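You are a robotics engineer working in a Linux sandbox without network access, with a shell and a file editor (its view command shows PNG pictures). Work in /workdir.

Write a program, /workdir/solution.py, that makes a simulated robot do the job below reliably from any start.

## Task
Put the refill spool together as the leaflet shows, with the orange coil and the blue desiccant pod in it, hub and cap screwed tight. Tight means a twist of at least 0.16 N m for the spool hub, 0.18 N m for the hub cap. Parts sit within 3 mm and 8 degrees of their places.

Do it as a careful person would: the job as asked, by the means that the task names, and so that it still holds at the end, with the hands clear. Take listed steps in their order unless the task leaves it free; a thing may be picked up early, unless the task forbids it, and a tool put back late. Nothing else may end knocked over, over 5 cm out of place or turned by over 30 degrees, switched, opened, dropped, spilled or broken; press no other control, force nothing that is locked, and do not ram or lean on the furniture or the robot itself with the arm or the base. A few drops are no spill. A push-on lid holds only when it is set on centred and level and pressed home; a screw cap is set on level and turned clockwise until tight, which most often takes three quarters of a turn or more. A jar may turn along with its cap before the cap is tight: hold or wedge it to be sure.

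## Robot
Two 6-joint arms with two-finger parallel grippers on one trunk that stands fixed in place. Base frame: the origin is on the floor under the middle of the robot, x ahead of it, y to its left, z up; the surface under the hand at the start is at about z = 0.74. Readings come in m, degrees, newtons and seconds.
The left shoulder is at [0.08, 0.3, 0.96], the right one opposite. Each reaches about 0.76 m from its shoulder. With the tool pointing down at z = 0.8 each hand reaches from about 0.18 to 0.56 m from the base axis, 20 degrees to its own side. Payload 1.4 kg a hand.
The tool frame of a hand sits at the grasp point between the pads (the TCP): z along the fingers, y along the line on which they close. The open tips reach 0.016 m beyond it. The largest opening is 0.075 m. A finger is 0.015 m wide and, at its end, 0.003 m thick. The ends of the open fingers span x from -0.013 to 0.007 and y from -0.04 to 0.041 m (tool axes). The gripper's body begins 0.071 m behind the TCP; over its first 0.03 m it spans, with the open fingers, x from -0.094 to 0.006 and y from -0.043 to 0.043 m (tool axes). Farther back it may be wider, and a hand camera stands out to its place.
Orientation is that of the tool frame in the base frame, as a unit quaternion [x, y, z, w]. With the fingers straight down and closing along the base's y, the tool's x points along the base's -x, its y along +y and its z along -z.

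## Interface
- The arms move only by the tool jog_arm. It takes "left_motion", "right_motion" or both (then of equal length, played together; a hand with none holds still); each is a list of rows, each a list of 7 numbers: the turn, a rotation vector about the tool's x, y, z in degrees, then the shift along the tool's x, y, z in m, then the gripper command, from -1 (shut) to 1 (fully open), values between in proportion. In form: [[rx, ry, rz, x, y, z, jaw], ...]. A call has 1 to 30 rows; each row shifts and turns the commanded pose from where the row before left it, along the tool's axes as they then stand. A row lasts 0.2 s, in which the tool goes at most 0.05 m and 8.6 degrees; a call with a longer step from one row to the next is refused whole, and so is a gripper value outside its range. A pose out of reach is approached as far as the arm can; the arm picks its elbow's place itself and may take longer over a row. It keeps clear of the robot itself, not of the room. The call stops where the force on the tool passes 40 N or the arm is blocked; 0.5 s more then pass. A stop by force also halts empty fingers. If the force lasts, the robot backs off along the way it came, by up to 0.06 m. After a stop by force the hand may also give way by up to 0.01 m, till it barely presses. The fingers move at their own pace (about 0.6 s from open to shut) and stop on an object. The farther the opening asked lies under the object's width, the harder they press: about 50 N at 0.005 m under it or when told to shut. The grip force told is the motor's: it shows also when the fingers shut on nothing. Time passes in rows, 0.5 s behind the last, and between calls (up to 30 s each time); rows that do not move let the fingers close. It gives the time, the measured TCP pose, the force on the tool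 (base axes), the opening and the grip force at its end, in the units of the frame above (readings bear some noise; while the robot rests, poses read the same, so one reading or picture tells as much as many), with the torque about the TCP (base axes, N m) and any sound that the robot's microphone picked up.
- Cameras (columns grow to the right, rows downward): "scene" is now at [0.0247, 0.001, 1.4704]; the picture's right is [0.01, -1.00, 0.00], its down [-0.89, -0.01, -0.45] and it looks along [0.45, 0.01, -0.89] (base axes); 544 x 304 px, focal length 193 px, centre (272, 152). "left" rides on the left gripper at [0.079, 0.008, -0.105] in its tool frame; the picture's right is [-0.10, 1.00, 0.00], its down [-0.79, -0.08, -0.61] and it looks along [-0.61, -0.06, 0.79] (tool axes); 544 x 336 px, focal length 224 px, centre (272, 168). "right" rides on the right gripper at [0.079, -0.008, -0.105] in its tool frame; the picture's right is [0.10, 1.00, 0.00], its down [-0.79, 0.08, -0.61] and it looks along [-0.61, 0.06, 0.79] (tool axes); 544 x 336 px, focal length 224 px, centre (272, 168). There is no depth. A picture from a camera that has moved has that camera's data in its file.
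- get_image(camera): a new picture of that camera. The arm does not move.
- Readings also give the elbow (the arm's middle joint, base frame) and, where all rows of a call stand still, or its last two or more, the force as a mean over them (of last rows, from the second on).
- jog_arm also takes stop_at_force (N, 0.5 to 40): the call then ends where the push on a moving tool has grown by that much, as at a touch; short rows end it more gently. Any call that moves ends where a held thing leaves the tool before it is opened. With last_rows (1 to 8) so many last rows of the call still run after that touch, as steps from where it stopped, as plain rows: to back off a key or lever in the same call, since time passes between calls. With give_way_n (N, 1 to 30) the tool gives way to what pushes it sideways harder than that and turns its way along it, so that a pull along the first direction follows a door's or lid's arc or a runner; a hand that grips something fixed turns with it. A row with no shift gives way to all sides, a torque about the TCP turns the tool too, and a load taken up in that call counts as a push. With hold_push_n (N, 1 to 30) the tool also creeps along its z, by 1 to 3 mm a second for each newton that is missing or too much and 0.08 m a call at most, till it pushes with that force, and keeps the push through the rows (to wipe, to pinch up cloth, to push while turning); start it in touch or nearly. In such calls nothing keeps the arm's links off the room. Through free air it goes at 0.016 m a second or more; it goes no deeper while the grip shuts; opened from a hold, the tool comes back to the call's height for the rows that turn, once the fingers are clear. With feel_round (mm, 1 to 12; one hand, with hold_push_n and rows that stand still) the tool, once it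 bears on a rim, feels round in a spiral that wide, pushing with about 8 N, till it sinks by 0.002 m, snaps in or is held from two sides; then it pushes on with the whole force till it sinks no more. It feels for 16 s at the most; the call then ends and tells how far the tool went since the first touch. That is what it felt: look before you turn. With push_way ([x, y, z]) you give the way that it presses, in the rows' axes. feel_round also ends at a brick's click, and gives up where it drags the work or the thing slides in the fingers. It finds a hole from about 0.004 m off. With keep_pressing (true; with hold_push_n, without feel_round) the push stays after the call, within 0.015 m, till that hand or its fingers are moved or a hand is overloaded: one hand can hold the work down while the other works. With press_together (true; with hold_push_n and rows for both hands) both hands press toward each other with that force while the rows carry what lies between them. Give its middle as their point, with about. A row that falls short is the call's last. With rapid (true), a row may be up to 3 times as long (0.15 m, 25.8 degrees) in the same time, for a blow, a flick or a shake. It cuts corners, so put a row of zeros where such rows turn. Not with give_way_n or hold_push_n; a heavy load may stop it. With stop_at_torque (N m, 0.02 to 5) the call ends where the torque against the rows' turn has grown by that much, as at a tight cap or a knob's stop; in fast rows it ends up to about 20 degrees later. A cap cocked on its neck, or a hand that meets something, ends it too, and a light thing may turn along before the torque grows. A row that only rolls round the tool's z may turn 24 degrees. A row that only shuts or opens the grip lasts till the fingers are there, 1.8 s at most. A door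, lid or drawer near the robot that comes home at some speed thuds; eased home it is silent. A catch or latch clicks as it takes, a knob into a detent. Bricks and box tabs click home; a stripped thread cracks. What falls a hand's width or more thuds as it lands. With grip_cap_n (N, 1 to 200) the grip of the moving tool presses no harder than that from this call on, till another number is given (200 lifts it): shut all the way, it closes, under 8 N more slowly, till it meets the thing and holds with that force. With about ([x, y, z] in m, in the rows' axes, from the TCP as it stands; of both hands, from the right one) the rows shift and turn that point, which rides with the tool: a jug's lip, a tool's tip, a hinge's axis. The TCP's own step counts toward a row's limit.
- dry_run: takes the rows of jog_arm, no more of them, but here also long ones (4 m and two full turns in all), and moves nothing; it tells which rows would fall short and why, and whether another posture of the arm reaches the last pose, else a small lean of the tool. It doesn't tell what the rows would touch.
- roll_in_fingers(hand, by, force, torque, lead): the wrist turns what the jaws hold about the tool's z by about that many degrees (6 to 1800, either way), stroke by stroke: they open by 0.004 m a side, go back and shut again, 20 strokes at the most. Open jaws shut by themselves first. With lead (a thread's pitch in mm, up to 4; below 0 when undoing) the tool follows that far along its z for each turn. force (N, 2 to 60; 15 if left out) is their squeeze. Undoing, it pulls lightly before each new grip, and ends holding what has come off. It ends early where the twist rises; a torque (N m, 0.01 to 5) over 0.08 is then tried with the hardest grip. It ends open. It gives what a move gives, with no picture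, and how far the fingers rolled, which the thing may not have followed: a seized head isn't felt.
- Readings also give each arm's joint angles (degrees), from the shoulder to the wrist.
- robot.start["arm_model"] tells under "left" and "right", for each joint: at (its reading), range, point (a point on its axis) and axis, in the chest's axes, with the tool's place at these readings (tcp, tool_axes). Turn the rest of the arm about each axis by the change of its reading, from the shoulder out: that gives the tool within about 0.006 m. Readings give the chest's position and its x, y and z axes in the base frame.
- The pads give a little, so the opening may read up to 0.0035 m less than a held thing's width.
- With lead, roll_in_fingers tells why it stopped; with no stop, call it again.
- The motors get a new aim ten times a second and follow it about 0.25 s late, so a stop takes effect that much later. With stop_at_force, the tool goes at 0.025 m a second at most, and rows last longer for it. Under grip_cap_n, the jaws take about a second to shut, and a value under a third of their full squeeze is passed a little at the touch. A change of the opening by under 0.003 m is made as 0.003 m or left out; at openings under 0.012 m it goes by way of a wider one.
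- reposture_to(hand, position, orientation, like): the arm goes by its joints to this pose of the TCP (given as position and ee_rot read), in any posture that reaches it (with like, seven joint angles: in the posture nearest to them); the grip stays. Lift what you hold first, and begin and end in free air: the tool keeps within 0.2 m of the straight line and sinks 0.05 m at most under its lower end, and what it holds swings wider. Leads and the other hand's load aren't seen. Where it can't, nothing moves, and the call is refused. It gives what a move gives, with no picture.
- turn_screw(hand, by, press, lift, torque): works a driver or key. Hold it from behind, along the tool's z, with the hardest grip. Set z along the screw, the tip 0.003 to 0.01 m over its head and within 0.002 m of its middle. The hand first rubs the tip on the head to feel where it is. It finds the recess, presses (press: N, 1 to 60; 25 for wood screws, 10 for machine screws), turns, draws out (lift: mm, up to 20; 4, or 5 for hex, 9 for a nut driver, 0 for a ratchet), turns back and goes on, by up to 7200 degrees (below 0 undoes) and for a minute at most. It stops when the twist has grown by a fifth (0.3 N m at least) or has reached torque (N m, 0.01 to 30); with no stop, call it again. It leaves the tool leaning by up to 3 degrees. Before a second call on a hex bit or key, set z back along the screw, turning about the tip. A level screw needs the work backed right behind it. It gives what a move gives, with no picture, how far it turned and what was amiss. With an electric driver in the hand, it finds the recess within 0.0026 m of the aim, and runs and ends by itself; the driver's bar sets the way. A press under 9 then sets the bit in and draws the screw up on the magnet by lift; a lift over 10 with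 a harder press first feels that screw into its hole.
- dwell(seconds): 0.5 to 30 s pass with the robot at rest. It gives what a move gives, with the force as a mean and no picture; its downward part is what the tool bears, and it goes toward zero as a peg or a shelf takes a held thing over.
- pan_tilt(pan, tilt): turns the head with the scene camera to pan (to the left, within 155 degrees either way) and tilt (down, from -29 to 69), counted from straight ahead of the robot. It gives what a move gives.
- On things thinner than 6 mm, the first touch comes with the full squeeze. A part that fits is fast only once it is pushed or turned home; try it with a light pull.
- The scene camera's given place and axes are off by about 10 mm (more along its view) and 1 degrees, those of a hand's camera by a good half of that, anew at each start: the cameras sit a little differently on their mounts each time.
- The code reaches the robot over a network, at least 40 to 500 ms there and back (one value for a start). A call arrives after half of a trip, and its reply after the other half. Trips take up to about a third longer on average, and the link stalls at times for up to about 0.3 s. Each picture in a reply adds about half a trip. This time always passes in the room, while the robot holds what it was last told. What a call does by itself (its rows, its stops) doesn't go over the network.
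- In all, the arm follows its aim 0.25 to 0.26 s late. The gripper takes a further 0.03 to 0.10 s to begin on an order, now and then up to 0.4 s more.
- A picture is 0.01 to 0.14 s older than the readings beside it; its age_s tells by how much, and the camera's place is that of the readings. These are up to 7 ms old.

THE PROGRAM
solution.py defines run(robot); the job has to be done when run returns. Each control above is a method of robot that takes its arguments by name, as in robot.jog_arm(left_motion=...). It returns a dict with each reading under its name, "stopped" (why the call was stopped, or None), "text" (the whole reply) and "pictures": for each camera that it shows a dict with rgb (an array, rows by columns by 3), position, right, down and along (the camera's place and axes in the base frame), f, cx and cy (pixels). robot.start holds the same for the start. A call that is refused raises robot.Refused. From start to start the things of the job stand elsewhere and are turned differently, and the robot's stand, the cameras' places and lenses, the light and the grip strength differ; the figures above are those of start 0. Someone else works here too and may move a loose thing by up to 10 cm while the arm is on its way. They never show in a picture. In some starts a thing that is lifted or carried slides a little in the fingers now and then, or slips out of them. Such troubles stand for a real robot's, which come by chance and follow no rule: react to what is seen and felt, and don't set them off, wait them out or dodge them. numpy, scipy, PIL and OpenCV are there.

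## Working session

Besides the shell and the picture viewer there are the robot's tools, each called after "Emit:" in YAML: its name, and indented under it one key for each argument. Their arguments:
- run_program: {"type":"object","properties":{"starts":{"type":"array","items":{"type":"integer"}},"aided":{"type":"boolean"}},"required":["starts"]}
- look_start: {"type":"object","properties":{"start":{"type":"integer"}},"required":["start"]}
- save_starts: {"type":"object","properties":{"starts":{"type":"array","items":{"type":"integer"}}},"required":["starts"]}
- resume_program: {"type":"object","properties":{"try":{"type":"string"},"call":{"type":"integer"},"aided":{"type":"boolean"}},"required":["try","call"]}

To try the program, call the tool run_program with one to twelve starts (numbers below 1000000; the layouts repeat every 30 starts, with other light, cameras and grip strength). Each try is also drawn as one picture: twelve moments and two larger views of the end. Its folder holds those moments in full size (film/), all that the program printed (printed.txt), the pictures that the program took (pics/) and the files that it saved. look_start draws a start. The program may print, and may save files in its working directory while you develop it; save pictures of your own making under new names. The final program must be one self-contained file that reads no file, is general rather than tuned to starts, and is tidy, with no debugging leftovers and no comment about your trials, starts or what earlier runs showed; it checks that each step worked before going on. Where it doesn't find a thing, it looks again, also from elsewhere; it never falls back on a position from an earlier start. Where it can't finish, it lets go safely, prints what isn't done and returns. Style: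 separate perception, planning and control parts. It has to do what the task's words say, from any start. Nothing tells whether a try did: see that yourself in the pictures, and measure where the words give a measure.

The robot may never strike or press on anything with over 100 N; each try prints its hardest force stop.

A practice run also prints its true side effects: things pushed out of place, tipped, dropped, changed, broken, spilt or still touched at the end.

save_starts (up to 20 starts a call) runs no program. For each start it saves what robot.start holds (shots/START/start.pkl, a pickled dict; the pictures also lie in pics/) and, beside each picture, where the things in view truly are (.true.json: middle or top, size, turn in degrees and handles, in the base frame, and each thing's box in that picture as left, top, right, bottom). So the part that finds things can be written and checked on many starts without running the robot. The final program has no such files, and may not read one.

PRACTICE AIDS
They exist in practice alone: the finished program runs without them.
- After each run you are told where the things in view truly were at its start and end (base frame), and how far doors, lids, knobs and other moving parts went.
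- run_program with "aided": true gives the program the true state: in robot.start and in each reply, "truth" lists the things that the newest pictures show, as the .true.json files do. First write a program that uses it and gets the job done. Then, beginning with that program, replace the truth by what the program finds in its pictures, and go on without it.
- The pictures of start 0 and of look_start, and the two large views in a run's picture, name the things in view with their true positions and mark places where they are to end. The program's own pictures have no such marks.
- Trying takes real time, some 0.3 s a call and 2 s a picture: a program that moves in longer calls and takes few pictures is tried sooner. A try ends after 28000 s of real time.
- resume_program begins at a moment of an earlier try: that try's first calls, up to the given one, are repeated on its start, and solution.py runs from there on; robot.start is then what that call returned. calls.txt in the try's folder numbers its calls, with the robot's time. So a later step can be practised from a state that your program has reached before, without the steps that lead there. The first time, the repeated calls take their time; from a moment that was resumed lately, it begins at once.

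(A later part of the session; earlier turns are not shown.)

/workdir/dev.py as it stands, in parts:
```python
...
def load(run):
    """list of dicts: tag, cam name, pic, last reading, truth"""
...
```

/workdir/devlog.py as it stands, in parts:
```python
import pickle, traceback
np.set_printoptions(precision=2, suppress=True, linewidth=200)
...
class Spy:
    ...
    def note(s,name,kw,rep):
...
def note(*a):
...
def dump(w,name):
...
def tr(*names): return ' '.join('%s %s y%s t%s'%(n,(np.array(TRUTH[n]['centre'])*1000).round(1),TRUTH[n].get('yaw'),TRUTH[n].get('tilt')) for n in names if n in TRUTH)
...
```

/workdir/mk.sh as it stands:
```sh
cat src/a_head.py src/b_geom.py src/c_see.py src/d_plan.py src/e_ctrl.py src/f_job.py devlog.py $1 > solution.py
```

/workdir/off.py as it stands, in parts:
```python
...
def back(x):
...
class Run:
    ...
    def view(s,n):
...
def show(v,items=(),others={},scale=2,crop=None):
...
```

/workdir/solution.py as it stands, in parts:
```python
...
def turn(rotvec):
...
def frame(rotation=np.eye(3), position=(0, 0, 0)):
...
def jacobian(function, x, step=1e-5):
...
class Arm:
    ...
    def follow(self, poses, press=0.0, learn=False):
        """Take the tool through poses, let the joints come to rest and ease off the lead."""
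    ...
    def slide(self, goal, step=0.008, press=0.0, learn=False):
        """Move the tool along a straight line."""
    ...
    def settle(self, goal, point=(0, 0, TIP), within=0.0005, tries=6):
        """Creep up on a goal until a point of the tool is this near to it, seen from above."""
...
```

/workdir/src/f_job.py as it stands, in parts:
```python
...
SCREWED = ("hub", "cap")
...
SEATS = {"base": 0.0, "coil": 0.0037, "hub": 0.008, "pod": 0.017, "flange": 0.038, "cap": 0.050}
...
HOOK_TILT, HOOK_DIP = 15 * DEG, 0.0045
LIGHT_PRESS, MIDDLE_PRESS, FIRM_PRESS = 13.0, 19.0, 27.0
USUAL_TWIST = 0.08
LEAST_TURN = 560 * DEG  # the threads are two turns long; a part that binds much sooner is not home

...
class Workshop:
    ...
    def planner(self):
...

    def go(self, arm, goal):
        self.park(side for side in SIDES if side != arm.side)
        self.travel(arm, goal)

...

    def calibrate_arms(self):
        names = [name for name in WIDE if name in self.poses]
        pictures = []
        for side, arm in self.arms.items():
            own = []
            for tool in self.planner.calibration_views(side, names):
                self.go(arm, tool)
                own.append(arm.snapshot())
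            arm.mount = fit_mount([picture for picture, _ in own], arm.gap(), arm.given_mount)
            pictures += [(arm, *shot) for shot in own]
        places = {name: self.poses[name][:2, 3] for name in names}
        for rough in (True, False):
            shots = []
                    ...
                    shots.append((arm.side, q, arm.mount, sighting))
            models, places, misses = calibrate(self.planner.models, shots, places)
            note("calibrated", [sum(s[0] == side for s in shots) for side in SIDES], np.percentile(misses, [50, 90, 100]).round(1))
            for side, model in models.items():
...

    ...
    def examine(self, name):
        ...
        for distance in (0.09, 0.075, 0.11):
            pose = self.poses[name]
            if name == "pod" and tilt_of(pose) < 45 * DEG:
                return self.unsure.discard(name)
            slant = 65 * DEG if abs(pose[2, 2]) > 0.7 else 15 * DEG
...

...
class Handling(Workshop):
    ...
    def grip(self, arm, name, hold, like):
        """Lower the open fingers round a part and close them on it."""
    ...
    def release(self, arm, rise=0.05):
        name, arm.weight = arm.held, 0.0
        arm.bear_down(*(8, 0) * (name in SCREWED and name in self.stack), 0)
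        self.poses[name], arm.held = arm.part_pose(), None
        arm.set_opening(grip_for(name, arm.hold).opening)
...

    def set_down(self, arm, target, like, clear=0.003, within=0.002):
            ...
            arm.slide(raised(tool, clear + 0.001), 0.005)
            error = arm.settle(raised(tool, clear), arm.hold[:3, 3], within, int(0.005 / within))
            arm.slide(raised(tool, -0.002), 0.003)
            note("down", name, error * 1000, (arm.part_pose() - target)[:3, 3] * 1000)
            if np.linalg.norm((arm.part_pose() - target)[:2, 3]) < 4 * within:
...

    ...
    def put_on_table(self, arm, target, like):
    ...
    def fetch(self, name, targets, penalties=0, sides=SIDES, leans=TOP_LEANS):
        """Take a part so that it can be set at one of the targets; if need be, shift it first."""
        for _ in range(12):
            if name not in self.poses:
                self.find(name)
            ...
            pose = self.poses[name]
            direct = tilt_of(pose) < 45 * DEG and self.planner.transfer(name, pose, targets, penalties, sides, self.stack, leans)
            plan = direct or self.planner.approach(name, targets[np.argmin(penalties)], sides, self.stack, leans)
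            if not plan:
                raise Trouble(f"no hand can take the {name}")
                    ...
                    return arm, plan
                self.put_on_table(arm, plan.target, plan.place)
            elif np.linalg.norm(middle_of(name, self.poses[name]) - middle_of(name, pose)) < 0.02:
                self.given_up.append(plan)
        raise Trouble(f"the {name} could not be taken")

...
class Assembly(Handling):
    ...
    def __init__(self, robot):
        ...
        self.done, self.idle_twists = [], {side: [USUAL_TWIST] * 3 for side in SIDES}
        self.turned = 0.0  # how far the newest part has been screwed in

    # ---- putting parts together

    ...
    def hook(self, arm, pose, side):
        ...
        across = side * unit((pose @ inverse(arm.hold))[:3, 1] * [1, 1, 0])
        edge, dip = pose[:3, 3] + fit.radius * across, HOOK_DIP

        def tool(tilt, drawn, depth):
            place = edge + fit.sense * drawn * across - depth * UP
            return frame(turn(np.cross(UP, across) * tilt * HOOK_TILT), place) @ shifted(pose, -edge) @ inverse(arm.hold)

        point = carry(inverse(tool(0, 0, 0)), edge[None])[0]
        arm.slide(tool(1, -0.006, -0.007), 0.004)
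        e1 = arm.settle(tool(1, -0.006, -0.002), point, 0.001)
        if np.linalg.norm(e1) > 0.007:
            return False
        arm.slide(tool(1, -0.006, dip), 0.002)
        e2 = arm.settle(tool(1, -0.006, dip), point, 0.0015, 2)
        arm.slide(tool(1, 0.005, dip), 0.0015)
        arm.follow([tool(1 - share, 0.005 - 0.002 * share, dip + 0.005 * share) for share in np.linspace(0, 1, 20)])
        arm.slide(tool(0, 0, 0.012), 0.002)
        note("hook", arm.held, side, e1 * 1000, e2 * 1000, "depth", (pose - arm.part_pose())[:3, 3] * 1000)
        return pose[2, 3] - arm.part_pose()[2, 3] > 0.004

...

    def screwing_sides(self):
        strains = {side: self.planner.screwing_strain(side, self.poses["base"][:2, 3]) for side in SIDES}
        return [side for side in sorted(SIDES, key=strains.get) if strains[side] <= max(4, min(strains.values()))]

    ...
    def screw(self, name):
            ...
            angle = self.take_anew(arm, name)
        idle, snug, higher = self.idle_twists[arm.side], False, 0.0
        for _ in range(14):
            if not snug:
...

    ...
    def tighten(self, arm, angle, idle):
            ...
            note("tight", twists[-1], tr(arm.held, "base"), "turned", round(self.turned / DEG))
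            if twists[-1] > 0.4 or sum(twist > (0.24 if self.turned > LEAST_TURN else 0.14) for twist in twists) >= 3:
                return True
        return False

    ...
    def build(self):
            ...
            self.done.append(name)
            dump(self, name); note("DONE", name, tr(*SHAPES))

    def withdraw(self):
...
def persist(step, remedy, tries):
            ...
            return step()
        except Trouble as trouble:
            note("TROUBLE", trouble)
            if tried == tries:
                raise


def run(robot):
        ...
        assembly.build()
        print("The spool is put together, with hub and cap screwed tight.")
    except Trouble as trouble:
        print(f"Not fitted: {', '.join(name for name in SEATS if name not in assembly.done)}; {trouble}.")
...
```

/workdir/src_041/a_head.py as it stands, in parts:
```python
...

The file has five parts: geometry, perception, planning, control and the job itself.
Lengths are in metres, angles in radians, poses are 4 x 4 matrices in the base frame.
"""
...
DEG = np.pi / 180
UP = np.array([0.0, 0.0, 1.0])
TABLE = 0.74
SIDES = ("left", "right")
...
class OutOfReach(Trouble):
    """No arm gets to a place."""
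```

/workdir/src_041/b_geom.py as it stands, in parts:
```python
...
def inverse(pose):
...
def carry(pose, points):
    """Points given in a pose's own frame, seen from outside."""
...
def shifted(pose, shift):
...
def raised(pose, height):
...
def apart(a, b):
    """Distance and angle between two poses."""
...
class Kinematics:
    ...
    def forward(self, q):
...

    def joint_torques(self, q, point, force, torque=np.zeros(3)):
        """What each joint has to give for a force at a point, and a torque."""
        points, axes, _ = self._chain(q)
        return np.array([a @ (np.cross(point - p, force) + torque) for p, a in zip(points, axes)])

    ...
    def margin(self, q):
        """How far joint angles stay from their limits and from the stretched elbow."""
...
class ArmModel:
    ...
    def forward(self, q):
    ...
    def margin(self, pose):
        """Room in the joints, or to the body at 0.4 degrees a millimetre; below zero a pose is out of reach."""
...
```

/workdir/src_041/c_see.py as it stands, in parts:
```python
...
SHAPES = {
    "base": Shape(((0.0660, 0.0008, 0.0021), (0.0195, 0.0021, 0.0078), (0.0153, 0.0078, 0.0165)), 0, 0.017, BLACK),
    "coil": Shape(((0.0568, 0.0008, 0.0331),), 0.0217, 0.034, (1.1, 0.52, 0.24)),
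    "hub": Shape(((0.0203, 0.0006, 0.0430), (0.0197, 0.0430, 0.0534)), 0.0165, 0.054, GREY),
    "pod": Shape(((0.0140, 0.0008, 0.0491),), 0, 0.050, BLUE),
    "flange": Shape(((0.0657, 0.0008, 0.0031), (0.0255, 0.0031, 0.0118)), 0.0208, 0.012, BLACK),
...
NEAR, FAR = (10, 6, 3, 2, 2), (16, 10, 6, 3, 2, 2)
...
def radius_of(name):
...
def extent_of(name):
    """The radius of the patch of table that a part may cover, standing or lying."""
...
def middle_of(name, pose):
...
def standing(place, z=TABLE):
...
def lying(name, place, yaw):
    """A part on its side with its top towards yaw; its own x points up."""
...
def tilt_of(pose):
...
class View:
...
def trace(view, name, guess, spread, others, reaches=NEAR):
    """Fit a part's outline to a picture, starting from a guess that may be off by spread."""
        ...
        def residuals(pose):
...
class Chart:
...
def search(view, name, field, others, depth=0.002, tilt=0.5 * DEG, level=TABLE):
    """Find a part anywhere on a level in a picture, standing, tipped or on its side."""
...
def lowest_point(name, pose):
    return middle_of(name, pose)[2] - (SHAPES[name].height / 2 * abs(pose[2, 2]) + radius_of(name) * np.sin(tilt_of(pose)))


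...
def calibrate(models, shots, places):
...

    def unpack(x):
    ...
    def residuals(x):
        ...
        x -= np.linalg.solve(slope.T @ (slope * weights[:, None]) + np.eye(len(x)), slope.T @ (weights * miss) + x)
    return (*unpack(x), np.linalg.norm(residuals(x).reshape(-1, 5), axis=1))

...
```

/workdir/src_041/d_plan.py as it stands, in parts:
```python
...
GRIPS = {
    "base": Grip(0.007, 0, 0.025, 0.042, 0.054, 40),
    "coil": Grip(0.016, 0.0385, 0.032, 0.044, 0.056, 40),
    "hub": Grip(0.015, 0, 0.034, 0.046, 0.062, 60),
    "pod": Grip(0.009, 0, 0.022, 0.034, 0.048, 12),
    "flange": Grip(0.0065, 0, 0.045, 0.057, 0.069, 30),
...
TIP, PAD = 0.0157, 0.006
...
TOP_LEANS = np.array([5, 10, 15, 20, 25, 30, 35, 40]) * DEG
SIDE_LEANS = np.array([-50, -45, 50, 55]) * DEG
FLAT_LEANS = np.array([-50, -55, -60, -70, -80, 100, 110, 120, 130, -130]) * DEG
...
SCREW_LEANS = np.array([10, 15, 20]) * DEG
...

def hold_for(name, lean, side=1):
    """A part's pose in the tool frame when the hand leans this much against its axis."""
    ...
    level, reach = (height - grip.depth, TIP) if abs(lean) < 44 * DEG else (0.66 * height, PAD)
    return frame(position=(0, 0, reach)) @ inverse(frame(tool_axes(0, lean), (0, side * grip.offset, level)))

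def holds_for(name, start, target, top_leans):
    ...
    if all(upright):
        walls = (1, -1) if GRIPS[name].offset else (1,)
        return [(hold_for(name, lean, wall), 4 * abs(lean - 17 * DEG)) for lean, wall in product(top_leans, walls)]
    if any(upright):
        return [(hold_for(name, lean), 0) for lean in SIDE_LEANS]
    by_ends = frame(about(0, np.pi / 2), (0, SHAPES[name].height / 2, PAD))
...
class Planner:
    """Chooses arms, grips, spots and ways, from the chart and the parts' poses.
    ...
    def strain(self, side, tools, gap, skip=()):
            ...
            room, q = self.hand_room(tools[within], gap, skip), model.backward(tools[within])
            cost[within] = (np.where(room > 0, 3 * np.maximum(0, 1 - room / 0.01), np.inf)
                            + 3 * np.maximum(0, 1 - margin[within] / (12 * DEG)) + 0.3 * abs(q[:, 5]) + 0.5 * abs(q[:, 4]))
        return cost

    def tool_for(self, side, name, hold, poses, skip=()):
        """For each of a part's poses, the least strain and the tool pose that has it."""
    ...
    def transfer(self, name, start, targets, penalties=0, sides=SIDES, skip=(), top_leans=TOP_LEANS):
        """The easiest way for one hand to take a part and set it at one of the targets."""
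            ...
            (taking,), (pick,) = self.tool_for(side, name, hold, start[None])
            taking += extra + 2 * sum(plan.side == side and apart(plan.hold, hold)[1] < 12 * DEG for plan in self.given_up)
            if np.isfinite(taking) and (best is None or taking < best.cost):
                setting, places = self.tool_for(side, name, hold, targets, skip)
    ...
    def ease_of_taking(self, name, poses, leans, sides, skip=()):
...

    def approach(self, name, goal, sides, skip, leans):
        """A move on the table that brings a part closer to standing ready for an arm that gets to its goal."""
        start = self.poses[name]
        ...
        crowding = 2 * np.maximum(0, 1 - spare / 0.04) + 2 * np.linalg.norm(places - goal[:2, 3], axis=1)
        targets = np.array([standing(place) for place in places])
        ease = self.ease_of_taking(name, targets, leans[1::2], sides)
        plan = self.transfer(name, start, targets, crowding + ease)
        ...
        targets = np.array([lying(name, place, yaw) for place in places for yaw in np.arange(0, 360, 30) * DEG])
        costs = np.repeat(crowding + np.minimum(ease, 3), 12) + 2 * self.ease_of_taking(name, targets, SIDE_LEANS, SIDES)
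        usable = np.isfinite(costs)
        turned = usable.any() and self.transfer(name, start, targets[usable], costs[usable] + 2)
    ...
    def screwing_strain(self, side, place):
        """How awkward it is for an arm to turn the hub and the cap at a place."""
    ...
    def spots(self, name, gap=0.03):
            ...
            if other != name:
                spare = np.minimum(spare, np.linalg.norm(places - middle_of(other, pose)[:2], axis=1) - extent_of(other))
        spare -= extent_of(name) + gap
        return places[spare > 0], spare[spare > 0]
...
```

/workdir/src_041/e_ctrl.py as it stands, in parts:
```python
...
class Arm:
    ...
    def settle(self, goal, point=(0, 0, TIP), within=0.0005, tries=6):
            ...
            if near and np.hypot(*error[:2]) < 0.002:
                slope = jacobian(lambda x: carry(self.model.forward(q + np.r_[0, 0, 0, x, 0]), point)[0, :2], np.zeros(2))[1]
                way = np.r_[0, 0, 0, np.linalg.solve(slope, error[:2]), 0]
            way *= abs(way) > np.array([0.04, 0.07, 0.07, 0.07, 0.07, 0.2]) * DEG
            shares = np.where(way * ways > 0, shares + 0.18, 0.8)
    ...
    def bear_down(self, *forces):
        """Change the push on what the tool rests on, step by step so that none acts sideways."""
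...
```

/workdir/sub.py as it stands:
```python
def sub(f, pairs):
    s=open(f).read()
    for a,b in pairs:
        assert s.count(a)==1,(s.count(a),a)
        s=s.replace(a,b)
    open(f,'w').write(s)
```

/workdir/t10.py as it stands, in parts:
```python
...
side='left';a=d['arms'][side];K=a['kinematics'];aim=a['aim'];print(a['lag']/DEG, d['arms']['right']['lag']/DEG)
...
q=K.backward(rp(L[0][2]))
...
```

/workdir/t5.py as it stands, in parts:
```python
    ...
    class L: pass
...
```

```bash
cd /workdir && python3 - <<'E'
from sub import sub
sub('src/d_plan.py',[
('SIDE_LEANS = np.array([-50, -45, 50, 55]) * DEG','SIDE_LEANS = np.array([-50, -45, 50]) * DEG'),
('''    def approach(self, name, goal, sides, skip, leans):
        """A move on the table that brings a part closer to standing ready for an arm that gets to its goal."""''',
'''    def approach(self, name, goal, sides, skip, leans, used=()):
        """A move on the table that brings a part closer to standing ready for an arm that gets to its goal.

        Places that have been used for this already cost more.
        """'''),
('''        targets = np.array([standing(place) for place in places])
        ease = self.ease_of_taking''','''        crowding += 3 * sum(np.linalg.norm(places - place, axis=1) < 0.05 for place in used)
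        targets = np.array([standing(place) for place in places])
        ease = self.ease_of_taking'''),
])
sub('src/f_job.py',[
('''        for _ in range(12):
            if name not in self.poses:''','''        used = []
        for _ in range(12):
            if name not in self.poses:'''),
('sides, self.stack, leans)\n            if not plan:','sides, self.stack, leans, used)\n            if not plan:'),
('''                self.put_on_table(arm, plan.target, plan.place)
            elif''','''                self.put_on_table(arm, plan.target, plan.place)
                used.append(middle_of(name, plan.target)[:2])
            elif'''),
])
E
cat > t35.py <<'E'
# planner-only walk: from many lying poses of a roller, how many moves until it can go to its seat
from off import *
import time
rng=np.random.default_rng(int(sys.argv[1]));t0=time.time()
runs=sorted(glob.glob('runs/04[015]_*/coil.pkl'))
while time.time()-t0<float(sys.argv[2]):
    f=rng.choice(runs);w=back(pickle.load(open(f,'rb')));poses=dict(w['poses']);name=rng.choice(['hub','hub','pod'])
    models={s:a['model'] for s,a in w['arms'].items()};P=Planner(models,w['chart'],poses)
    if name not in poses: continue
    c=middle_of(name,poses[name])[:2]
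    for k in range(50):
        p=c+rng.uniform(-.08,.08,2)
        if p[0]>.27 and all(np.linalg.norm(p-middle_of(o,q)[:2])>extent_of(o)+extent_of(name)+.01 for o,q in poses.items() if o!=name): break
    yaw=rng.uniform(0,360);poses[name]=lying(name,p,yaw*DEG)
    goal=standing(poses['base'][:2,3],TABLE+SEATS[name]);st={s:P.screwing_strain(s,goal[:2,3]) for s in SIDES}
    sides=[s for s in SIDES if st[s]<=max(4,min(st.values()))] if name=='hub' else SIDES;leans=SCREW_LEANS if name=='hub' else TOP_LEANS
    used=[];o=[];ok=False
    for k in range(8):
        pose=poses[name]
        if tilt_of(pose)<45*DEG and P.transfer(name,pose,goal[None],0,sides,['base','coil'],leans): ok=True;break
        a=P.approach(name,goal,sides,['base','coil'],leans,used)
        if not a: o.append('NONE');break
        o.append('%s%s%.1f'%(a.side[0],'S' if tilt_of(a.target)<.5 else 'L',a.cost));used.append(middle_of(name,a.target)[:2])
        poses[name]=shifted(a.target,np.r_[rng.normal(0,.003,2),0])
    print('ok ' if ok else 'BAD',f[5:16],name,p.round(3),round(yaw),*o,flush=True)
E
ulimit -v 1800000; (timeout 560 python3 t35.py 1 480 > tmp/w1.txt 2>&1 &); timeout 560 python3 t35.py 2 480 > tmp/w2.txt 2>&1; sleep 20; cat tmp/w1.txt tmp/w2.txt | awk '{print $1}' | sort | uniq -c; cat tmp/w1.txt tmp/w2.txt | awk 'NF>9 || $1!="ok"' | head -40
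```

```text
     48 BAD
   1596 ok
ok  045_start54 pod [ 0.61 -0.1 ] 59 rL14.2 rS3.9
BAD 041_start34 hub [ 0.65 -0.07] 77 NONE
BAD 040_start35 pod [ 0.65 -0.13] 110 NONE
BAD 041_start40 pod [ 0.71 -0.16] 204 NONE
BAD 041_start36 pod [ 0.65 -0.05] 217 NONE
BAD 040_start29 pod [ 0.68 -0.06] 194 NONE
BAD 041_start34 hub [ 0.68 -0.06] 167 NONE
BAD 041_start34 hub [ 0.64 -0.02] 87 NONE
ok  040_start43 hub [ 0.31 -0.1 ] 47 lL7.1 lS2.4
BAD 045_start40 pod [ 0.68 -0.06] 94 NONE
BAD 040_start29 pod [0.65 0.02] 217 NONE
ok  040_start37 pod [ 0.39 -0.2 ] 13 rL7.6 lS3.6
ok  045_start47 pod [ 0.38 -0.2 ] 64 rL9.0 rS4.0
BAD 041_start40 pod [ 0.61 -0.04] 17 NONE
BAD 040_start35 pod [ 0.6  -0.12] 34 NONE
BAD 040_start24 pod [ 0.6  -0.01] 255 NONE
BAD 045_start54 pod [0.59 0.01] 353 NONE
ok  045_start47 hub [ 0.46 -0.13] 91 rL12.2 rL7.6 lS3.5
BAD 040_start29 pod [ 0.68 -0.04] 9 NONE
BAD 041_start30 pod [ 0.6  -0.01] 104 NONE
ok  045_start47 hub [ 0.43 -0.1 ] 88 lL8.0 lS2.6
BAD 041_start40 pod [ 0.68 -0.1 ] 168 NONE
BAD 040_start24 pod [ 0.6  -0.01] 97 NONE
ok  040_start49 pod [ 0.31 -0.2 ] 191 rL8.5 rS3.4
ok  041_start34 hub [ 0.56 -0.1 ] 300 rL12.8 rS4.6
ok  040_start43 hub [ 0.44 -0.1 ] 104 lL7.3 lS2.5
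BAD 045_start40 pod [ 0.69 -0.11] 177 NONE
BAD 041_start40 pod [ 0.69 -0.11] 282 NONE
BAD 041_start40 pod [ 0.66 -0.19] 76 NONE
BAD 040_start29 pod [ 0.64 -0.1 ] 201 NONE
ok  041_start19 pod [ 0.28 -0.2 ] 148 rL9.2 lS3.7
BAD 041_start34 hub [ 0.68 -0.04] 255 NONE
ok  041_start32 pod [ 0.41 -0.3 ] 19 rL8.4 lS3.6
BAD 040_start29 pod [ 0.65 -0.14] 70 NONE
BAD 040_start29 pod [ 0.7  -0.12] 212 NONE
BAD 040_start35 pod [ 0.63 -0.09] 143 NONE
ok  040_start31 pod [ 0.43 -0.1 ] 58 rL9.3 rS4.2
ok  040_start43 pod [ 0.35 -0.4 ] 205 rL6.8 rS3.6
ok  045_start51 pod [ 0.55 -0.3 ] 65 rL8.0 lS4.0
BAD 040_start24 pod [0.6  0.01] 183 NONE
```

```bash
cd /workdir; cat tmp/w1.txt tmp/w2.txt | grep BAD | sed 's/.*\[ *//' | awk '{print $1}' | sort -n | head -5; cat > t36.py <<'E'
from off import *
ims=[]
for d in sorted(glob.glob('runs/045_*')):
    for l in open(d+'/out.txt'):
        if 'hold hub CLEAR' in l:
            n=int(l.split()[0]);R=Run(d[5:],'hub');s=R.L[n][1]['camera'];a=R.w['arms'][s];v=R.view(n)
            g0=v.pose@inverse(a['mount'])@hold_for('hub',15*DEG);below={o:raised(g0,SEATS[o]-SEATS['hub']) for o in('base','coil')}
            g=trace(v,'hub',g0,(0.003,0.001,0.003,DEG,2*DEG),below,FAR)
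            tip=inverse(g.pose)@v.pose@inverse(a['mount'])@(0,0,TIP,1)
            print(d,'%.2f'%g.support,g.count,'depth %.1f'%((.054-tip[2])*1000))
            im=show(v,[('hub',g.pose)],below,3);ims.append(im[330:700,640:1010]);del R
while len(ims)%4: ims.append(ims[0]*0)
cv2.imwrite('tmp/m.png',np.vstack([np.hstack(ims[i:i+4]) for i in range(0,len(ims),4)]))
E
ulimit -v 3000000; timeout 500 python3 t36.py
```

```text
0.59
0.59
0.6
0.6
0.6
runs/045_start37 0.83 63 depth 13.7
runs/045_start40 0.70 53 depth 13.8
runs/045_start45 0.51 36 depth 15.3
runs/045_start46 0.49 35 depth 15.3
runs/045_start47 0.59 44 depth 12.5
runs/045_start48 0.58 43 depth 12.8
runs/045_start51 0.70 57 depth 11.9
runs/045_start52 0.71 56 depth 9.5
runs/045_start53 0.63 46 depth 13.1
runs/045_start54 0.57 41 depth 12.0
runs/045_start55 0.77 57 depth 12.0
```

View /workdir/tmp/m.png

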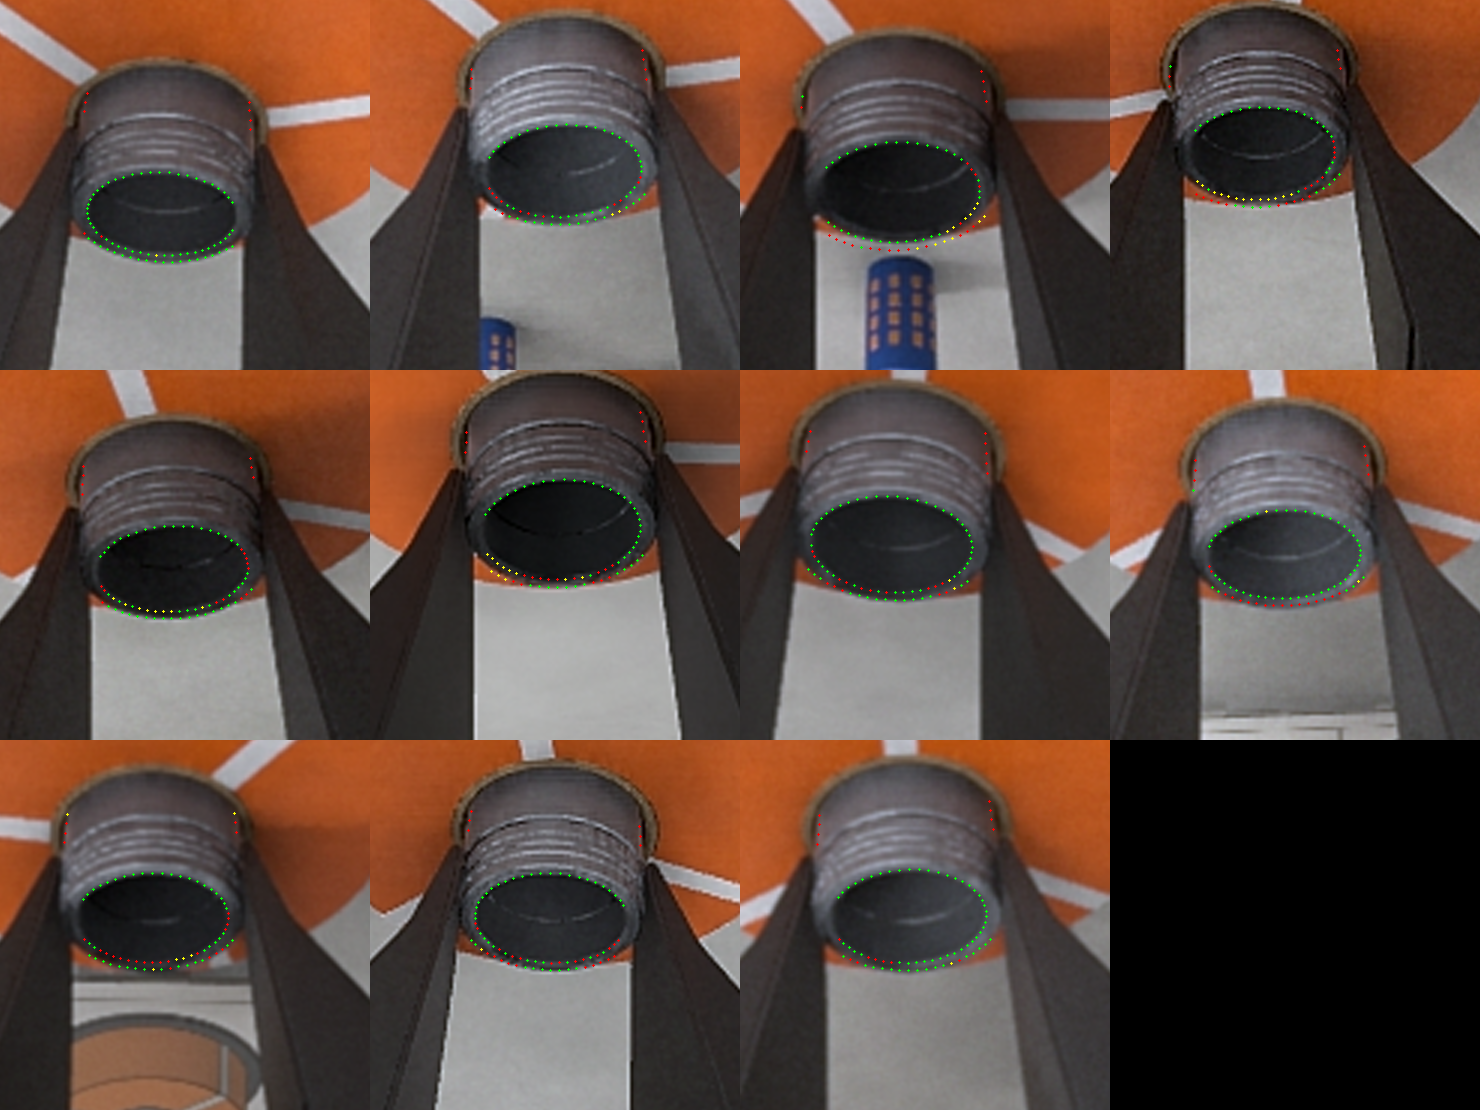

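```bash
cd /workdir && cat > t37.py <<'E'
import glob,re,collections
C=collections.Counter();N=0
for d in sorted(glob.glob('runs/0[34]*')):
    if not (d[5:8] in('035','036','039','040','041','045')): continue
    try: L=open(d+'/out.txt').read().split('\n')
    except Exception: continue
    N+=1;held=None;o=[];g=0
    for l in L:
        w=l.split()
        if len(w)<4: continue
        if w[2]=='grip': held=w[3];g+=1;gn=int(w[0])
        if w[2]=='TROUBLE' and('left the tool' in l or 'slipped' in l): o.append((held,'grip#%d'%g,'+%d calls'%(int(w[0])-gn)));C[held]+=1
    if o: print(d[5:],o)
print(N,C)
E
python3 t37.py
```

```text
035_start0 [('coil', 'grip#1', '+3 calls'), ('coil', 'grip#2', '+3 calls')]
036_start13 [('pod', 'grip#9', '+1 calls'), ('flange', 'grip#12', '+3 calls'), ('flange', 'grip#13', '+1 calls')]
036_start16 [('flange', 'grip#10', '+5 calls')]
039_start6 [('flange', 'grip#10', '+3 calls')]
041_start30 [('coil', 'grip#1', '+3 calls')]
041_start33 [('pod', 'grip#9', '+3 calls')]
041_start34 [('flange', 'grip#10', '+3 calls')]
041_start36 [('coil', 'grip#1', '+6 calls')]
041_start39 [('coil', 'grip#2', '+3 calls')]
041_start49 [('base', 'grip#1', '+3 calls')]
045_start40 [('pod', 'grip#9', '+3 calls')]
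045_start45 [('coil', 'grip#2', '+3 calls'), ('flange', 'grip#12', '+6 calls'), ('flange', 'grip#13', '+6 calls')]
045_start54 [('coil', 'grip#2', '+6 calls')]
62 Counter({'coil': 7, 'flange': 7, 'pod': 3, 'base': 1})
```

```bash
cd /workdir && python3 - <<'E'
from sub import sub
sub('src/a_head.py',[
('''The file has five parts: geometry, perception, planning, control and the job itself.
''','''The head camera maps the table, and the hand cameras calibrate the arms on the parts. Each part
is then found by its outline, taken, measured in the fingers and tipped over the rim that it has
to pass. Hub and cap are turned, under a push that holds the base, until the twist shows them tight.

The file has five parts: geometry, perception, planning, control and the job itself.
'''),
('''    """No arm gets to a place."""
''','''    """No arm gets to a place."""


# A step may also fail on a picture or a reading that makes no sense.
MISHAPS = (Trouble, ValueError, LookupError, cv2.error)
'''),
])
sub('src/c_see.py',[
('    return (*unpack(x), np.linalg.norm(residuals(x).reshape(-1, 5), axis=1))','    return unpack(x)'),
('''    return middle_of(name, pose)[2] - (SHAPES[name].height / 2 * abs(pose[2, 2]) + radius_of(name) * np.sin(tilt_of(pose)))''',
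 '''    drop = SHAPES[name].height / 2 * abs(pose[2, 2]) + radius_of(name) * np.sin(tilt_of(pose))
    return middle_of(name, pose)[2] - drop'''),
])
sub('src/f_job.py',[
('models, places, misses = calibrate','models, places = calibrate'),
(', np.percentile(misses, [50, 90, 100]).round(1))',')'),
('error = arm.settle(raised(tool, clear)','arm.settle(raised(tool, clear)'),
('note("down", name, error * 1000, ','note("down", name, '),
('''        edge, dip = pose[:3, 3] + fit.radius * across, HOOK_DIP
''','''        edge = pose[:3, 3] + fit.radius * across
'''),
('''            return frame(turn(np.cross(UP, across) * tilt * HOOK_TILT), place) @ shifted(pose, -edge) @ inverse(arm.hold)
''','''            tipped = frame(turn(np.cross(UP, across) * tilt * HOOK_TILT), place)
            return tipped @ shifted(pose, -edge) @ inverse(arm.hold)
'''),
('''        e1 = arm.settle(tool(1, -0.006, -0.002), point, 0.001)
        if np.linalg.norm(e1) > 0.007:
            return False
        arm.slide(tool(1, -0.006, dip), 0.002)
        e2 = arm.settle(tool(1, -0.006, dip), point, 0.0015, 2)
        arm.slide(tool(1, 0.005, dip), 0.0015)
        arm.follow([tool(1 - share, 0.005 - 0.002 * share, dip + 0.005 * share) for share in np.linspace(0, 1, 20)])
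''','''        if np.linalg.norm(arm.settle(tool(1, -0.006, -0.002), point, 0.001)) > 0.007:
            return False
        arm.slide(tool(1, -0.006, HOOK_DIP), 0.002)
        arm.settle(tool(1, -0.006, HOOK_DIP), point, 0.0015, 2)
        arm.slide(tool(1, 0.005, HOOK_DIP), 0.0015)
        shares = np.linspace(0, 1, 20)
        arm.follow([tool(1 - share, 0.005 - 0.002 * share, HOOK_DIP + 0.005 * share) for share in shares])
'''),
('side, e1 * 1000, e2 * 1000, "depth"','side, "depth"'),
('''            dump(self, name); note("DONE", name, tr(*SHAPES))''','''            dump(self, name)
            note("DONE", name, tr(*SHAPES))'''),
('''        except Trouble as trouble:
            note("TROUBLE", trouble)
''','''        except MISHAPS:
            note("TROUBLE", sys.exc_info()[1], *[traceback.format_exc()] * (not isinstance(sys.exc_info()[1], Trouble)))
'''),
('''    except Trouble as trouble:
        print(f"Not fitted''','''    except MISHAPS as trouble:
        print(f"Not fitted'''),
('''    except Trouble as trouble:
        print(f"The hands''','''    except MISHAPS as trouble:
        print(f"The hands'''),
])
s=open('devlog.py').read().replace('import pickle, traceback','import pickle, sys, traceback');open('devlog.py','w').write(s)
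E
cat > final.py <<'E'
import re,ast
text=''.join(open('/workdir/src/%s.py'%f).read().rstrip('\n')+'\n\n\n' for f in 'a_head b_geom c_see d_plan e_ctrl f_job'.split())
lines=[l for l in text.split('\n') if not re.match(r'\s*(note|dump)\(',l)]
text='\n'.join(lines).rstrip('\n')+'\n'
tree=ast.parse(text);open('/workdir/solution.py','w').write(text)
for i,l in enumerate(text.split('\n'),1):
    if len(l)>120: print('long',i,len(l),l.strip()[:70])
words=re.findall(r'\w+',text)
for n in ast.walk(tree):
    names=[n.name] if isinstance(n,(ast.FunctionDef,ast.ClassDef)) else [n.id] if isinstance(n,ast.Name) and isinstance(n.ctx,ast.Store) else [n.attr] if isinstance(n,ast.Attribute) and isinstance(n.ctx,ast.Store) else [a.asname or a.name for a in n.names] if isinstance(n,(ast.Import,ast.ImportFrom)) else []
    for x in names:
        if words.count(x)<2 and x not in('run','_'): print('unused',x)
for f in ast.walk(tree):
    if isinstance(f,ast.FunctionDef):
        st={n.id for n in ast.walk(f) if isinstance(n,ast.Name) and isinstance(n.ctx,ast.Store)}|{a.arg for a in f.args.args}
        ld={n.id for n in ast.walk(f) if isinstance(n,ast.Name) and isinstance(n.ctx,ast.Load)}
        for x in st-ld-{'_','self','cls'}: print('unused local',f.name,x)
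print(len(text.split('\n')),'lines;',[w for w in('note','dump','tr','truth','pickle','open','sys') if re.search(r'\b%s[\.\(]'%w,text)])
E
python3 final.py
```

```text
long 916 123 + 3 * np.maximum(0, 1 - margin[within] / (12 * DEG)) + 0.3 * abs(q[:, 
long 936 123 taking += extra + 2 * sum(plan.side == side and apart(plan.hold, hold)
long 947 121 return np.min([self.tool_for(side, name, hold_for(name, lean, wall), p
long 968 121 costs = np.repeat(crowding + np.minimum(ease, 3), 12) + 2 * self.ease_
long 1025 121 spare = np.minimum(spare, np.linalg.norm(places - middle_of(other, pos
long 1273 125 slope = jacobian(lambda x: carry(self.model.forward(q + np.r_[0, 0, 0,
long 1680 129 direct = tilt_of(pose) < 45 * DEG and self.planner.transfer(name, pose
unused wrap
unused swing
1977 lines; []
```

```bash
cd /workdir && python3 - <<'E'
from sub import sub
import re
s=open('src/b_geom.py').read()
for f in ('wrap','swing'):
    s,n=re.subn(r'def %s\(.*?\n\n\n'%f,'',s,count=1,flags=re.S);assert n==1
open('src/b_geom.py','w').write(s)
sub('src/b_geom.py',[
('''    def joint_torques(self, q, point, force, torque=np.zeros(3)):
        """What each joint has to give for a force at a point, and a torque."""''','''    def joint_torques(self, q, point, force):
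        """What each joint has to give for a force at a point."""'''),
('a @ (np.cross(point - p, force) + torque) for','a @ np.cross(point - p, force) for'),
])
sub('src/d_plan.py',[
('''            cost[within] = (np.where(room > 0, 3 * np.maximum(0, 1 - room / 0.01), np.inf)
                            + 3 * np.maximum(0, 1 - margin[within] / (12 * DEG)) + 0.3 * abs(q[:, 5]) + 0.5 * abs(q[:, 4]))
''','''            cost[within] = (np.where(room > 0, 3 * np.maximum(0, 1 - room / 0.01), np.inf)
                            + 3 * np.maximum(0, 1 - margin[within] / (12 * DEG))
                            + 0.3 * abs(q[:, 5]) + 0.5 * abs(q[:, 4]))
'''),
('''            taking += extra + 2 * sum(plan.side == side and apart(plan.hold, hold)[1] < 12 * DEG for plan in self.given_up)
''','''            failures = sum(plan.side == side and apart(plan.hold, hold)[1] < 12 * DEG for plan in self.given_up)
            taking += extra + 2 * failures
'''),
('''        walls = (1, -1) if GRIPS[name].offset else (1,)
        return np.min([self.tool_for(side, name, hold_for(name, lean, wall), poses, skip)[0] + 2 * (abs(lean) > 26 * DEG)
                       for side, lean, wall in product(sides, leans, walls)], axis=0)
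''','''        """For each of a part's poses, the least strain with which a hand takes it from there."""
        return np.min([self.tool_for(side, name, hold_for(name, lean, wall), poses, skip)[0]
                       + 2 * (abs(lean) > 26 * DEG)
                       for side, lean, wall in product(sides, leans, walls_of(name))], axis=0)
'''),
('''        walls = (1, -1) if GRIPS[name].offset else (1,)
        return [(hold_for(name, lean, wall), 4 * abs(lean - 17 * DEG)) for lean, wall in product(top_leans, walls)]
''','''        return [(hold_for(name, lean, wall), 4 * abs(lean - 17 * DEG))
                for lean, wall in product(top_leans, walls_of(name))]
'''),
('''def hold_for(name, lean, side=1):''','''def walls_of(name):
    """A part that is taken by its wall may be taken to either side of its axis."""
    return (1, -1) if GRIPS[name].offset else (1,)


def hold_for(name, lean, wall=1):'''),
('(0, side * grip.offset, level)','(0, wall * grip.offset, level)'),
('''        costs = np.repeat(crowding + np.minimum(ease, 3), 12) + 2 * self.ease_of_taking(name, targets, SIDE_LEANS, SIDES)
''','''        costs = np.repeat(crowding + np.minimum(ease, 3), 12)
        costs += 2 * self.ease_of_taking(name, targets, SIDE_LEANS, SIDES)
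'''),
('''                spare = np.minimum(spare, np.linalg.norm(places - middle_of(other, pose)[:2], axis=1) - extent_of(other))
''','''                distances = np.linalg.norm(places - middle_of(other, pose)[:2], axis=1)
                spare = np.minimum(spare, distances - extent_of(other))
'''),
])
sub('src/e_ctrl.py',[
('''                slope = jacobian(lambda x: carry(self.model.forward(q + np.r_[0, 0, 0, x, 0]), point)[0, :2], np.zeros(2))[1]
                way = np.r_[0, 0, 0, np.linalg.solve(slope, error[:2]), 0]
''','''                slope = jacobian(lambda x: carry(self.model.forward(x), point)[0, :2], q)[1]
                way = np.r_[0, 0, 0, np.linalg.solve(slope[:, 3:5], error[:2]), 0]  # the wrist's finer steps
'''),
])
sub('src/f_job.py',[
('''            direct = tilt_of(pose) < 45 * DEG and self.planner.transfer(name, pose, targets, penalties, sides, self.stack, leans)
            plan = direct or self.planner.approach(name, targets[np.argmin(penalties)], sides, self.stack, leans, used)
''','''            direct = stands and self.planner.transfer(name, pose, targets, penalties, sides, self.stack, leans)
            plan = direct or self.planner.approach(name, targets[np.argmin(penalties)], sides, self.stack, leans, used)
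'''),
('''            pose = self.poses[name]
            direct =''','''            pose = self.poses[name]
            stands = tilt_of(pose) < 45 * DEG
            direct ='''),
('''        name, arm.weight = arm.held, 0.0
        arm.bear_down(*(8, 0) * (name in SCREWED and name in self.stack), 0)
''','''        """Take the push off the held part, open the fingers and lift them."""
        name, arm.weight = arm.held, 0.0
        if name in SCREWED and name in self.stack:
            arm.bear_down(8, 0)
        arm.bear_down(0)
'''),
('''        if doubted''','''        if doubted''') if False else ('''    def go(self, arm, goal):
''','''    def go(self, arm, goal):
        """Take one arm to a tool pose, with the other out of its way."""
'''),
('''    def calibrate_arms(self):
''','''    def calibrate_arms(self):
        """Fit each arm's errors to its camera's views of the wide parts; gives the places of those."""
'''),
('''    def screwing_sides(self):
''','''    def screwing_sides(self):
        """The arms that can screw where the stack stands, the better one first."""
'''),
('''        idle, snug, higher = self.idle_twists[arm.side], False, 0.0
''','''        idle, snug, higher = self.idle_twists[arm.side], False, 0.0  # a doubtful grip is followed by a higher one
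'''),
])
E
python3 final.py; sed -n 1,60p solution.py; grep -n "^class \|^# [A-Z][a-z]*$\|^# The job\|^def run" solution.py; grep -n -i "trial\|start 0\|earlier\|debug\|todo" solution.py
```

```text
1981 lines; []
"""Assemble the refill spool: base, coil, hub (screwed), pod, top flange, cap (screwed).

The head camera maps the table, and the hand cameras calibrate the arms on the parts. Each part
is then found by its outline, taken, measured in the fingers and tipped over the rim that it has
to pass. Hub and cap are turned, under a push that holds the base, until the twist shows them tight.

The file has five parts: geometry, perception, planning, control and the job itself.
Lengths are in metres, angles in radians, poses are 4 x 4 matrices in the base frame.
"""
from collections import namedtuple
from contextlib import suppress
from functools import cached_property
from itertools import product

import cv2
import numpy as np
from scipy import ndimage
from scipy.spatial.transform import Rotation

DEG = np.pi / 180
UP = np.array([0.0, 0.0, 1.0])
TABLE = 0.74
SIDES = ("left", "right")
SIGN = {"left": 1, "right": -1}


class Trouble(Exception):
    """A step did not work out."""


class OutOfReach(Trouble):
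    """No arm gets to a place."""


# A step may also fail on a picture or a reading that makes no sense.
MISHAPS = (Trouble, ValueError, LookupError, cv2.error)


# ======================================================================================
# Geometry
# ======================================================================================

def unit(v):
    return v / np.linalg.norm(v, axis=-1, keepdims=True)


def turn(rotvec):
    return Rotation.from_rotvec(rotvec).as_matrix()


def turn_of(matrix):
    return Rotation.from_matrix(matrix).as_rotvec()


def about(axis, angle):
    """Rotation matrices about axis 0, 1 or 2 for an angle or an array of angles."""
    angle = np.asarray(angle, float)
    i, j = (axis + 1) % 3, (axis + 2) % 3
    matrix = np.zeros(angle.shape + (3, 3))
    matrix[..., axis, axis] = 1
27:class Trouble(Exception):
31:class OutOfReach(Trouble):
40:# Geometry
121:class Kinematics:
190:class ArmModel:
222:# Perception
310:class View:
571:class Chart:
791:# Planning
876:class Planner:
1110:# Control
1113:class Link:
1163:class Arm:
1305:# The job
1331:class Workshop:
1601:class Handling(Workshop):
1717:class Assembly(Handling):
1970:def run(robot):
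```

```bash
cd /workdir && python3 - <<'E'
from sub import sub
sub('src/f_job.py',[
('''        self.turned = 0.0  # how far the newest part has been screwed in
''','''        self.turned = 0.0  # how far the newest part has been screwed in
        self.tightness = {}
'''),
('''            if twists[-1] > 0.4 or sum(twist > (0.24 if self.turned > LEAST_TURN else 0.14) for twist in twists) >= 3:
                return True
''','''            high = TIGHT_TWIST if self.turned > LEAST_TURN else BINDING_TWIST
            if twists[-1] > MOST_TWIST or sum(twist > high for twist in twists) >= 3:
                self.tightness[arm.held] = twists[-1]
                return True
'''),
('USUAL_TWIST = 0.08\n','''USUAL_TWIST = 0.08  # N m that the joints' friction shows as while a part runs freely
BINDING_TWIST, TIGHT_TWIST, MOST_TWIST = 0.14, 0.24, 0.4  # N m beyond that
'''),
('''        except MISHAPS:
            note("TROUBLE", sys.exc_info()[1], *[traceback.format_exc()] * (not isinstance(sys.exc_info()[1], Trouble)))
            if tried == tries:
                raise
''','''        except MISHAPS as trouble:
            note("TROUBLE", trouble, *[traceback.format_exc()] * (not isinstance(trouble, Trouble)))
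            if tried == tries:
                raise
            print(f"Trying again: {trouble}.")
'''),
('''        print("The spool is put together, with hub and cap screwed tight.")
''','''        twists = " and ".join(f"the {name} with {twist:.2f} N m" for name, twist in assembly.tightness.items())
        print(f"The spool is put together; tightened {twists}.")
'''),
])
E
python3 final.py; cp solution.py final_v1.py; tail -42 solution.py
```

```text
1987 lines; []
        if last is not None:
            self.poses[name] = last
        self.find(name)

    def build(self):
        """Go through the steps in their order; each gets several tries."""
        persist(self.prepare, self.free_hands, 3)
        for name in SEATS:
            persist(lambda: self.add(name), lambda: self.recover(name), 7)
            self.done.append(name)

    def withdraw(self):
        """Let go of everything and take the hands clear."""
        self.free_hands()
        self.park()


def persist(step, remedy, tries):
    """Do a step; if it goes wrong, apply the remedy and try again."""
    for tried in range(1, tries + 1):
        try:
            if tried > 1:
                remedy()
            return step()
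        except MISHAPS as trouble:
            if tried == tries:
                raise
            print(f"Trying again: {trouble}.")


def run(robot):
    assembly = Assembly(robot)
    try:
        assembly.build()
        twists = " and ".join(f"the {name} with {twist:.2f} N m" for name, twist in assembly.tightness.items())
        print(f"The spool is put together; tightened {twists}.")
    except MISHAPS as trouble:
        print(f"Not fitted: {', '.join(name for name in SEATS if name not in assembly.done)}; {trouble}.")
    try:
        persist(assembly.withdraw, lambda: None, 3)
    except MISHAPS as trouble:
        print(f"The hands are not clear: {trouble}.")
```

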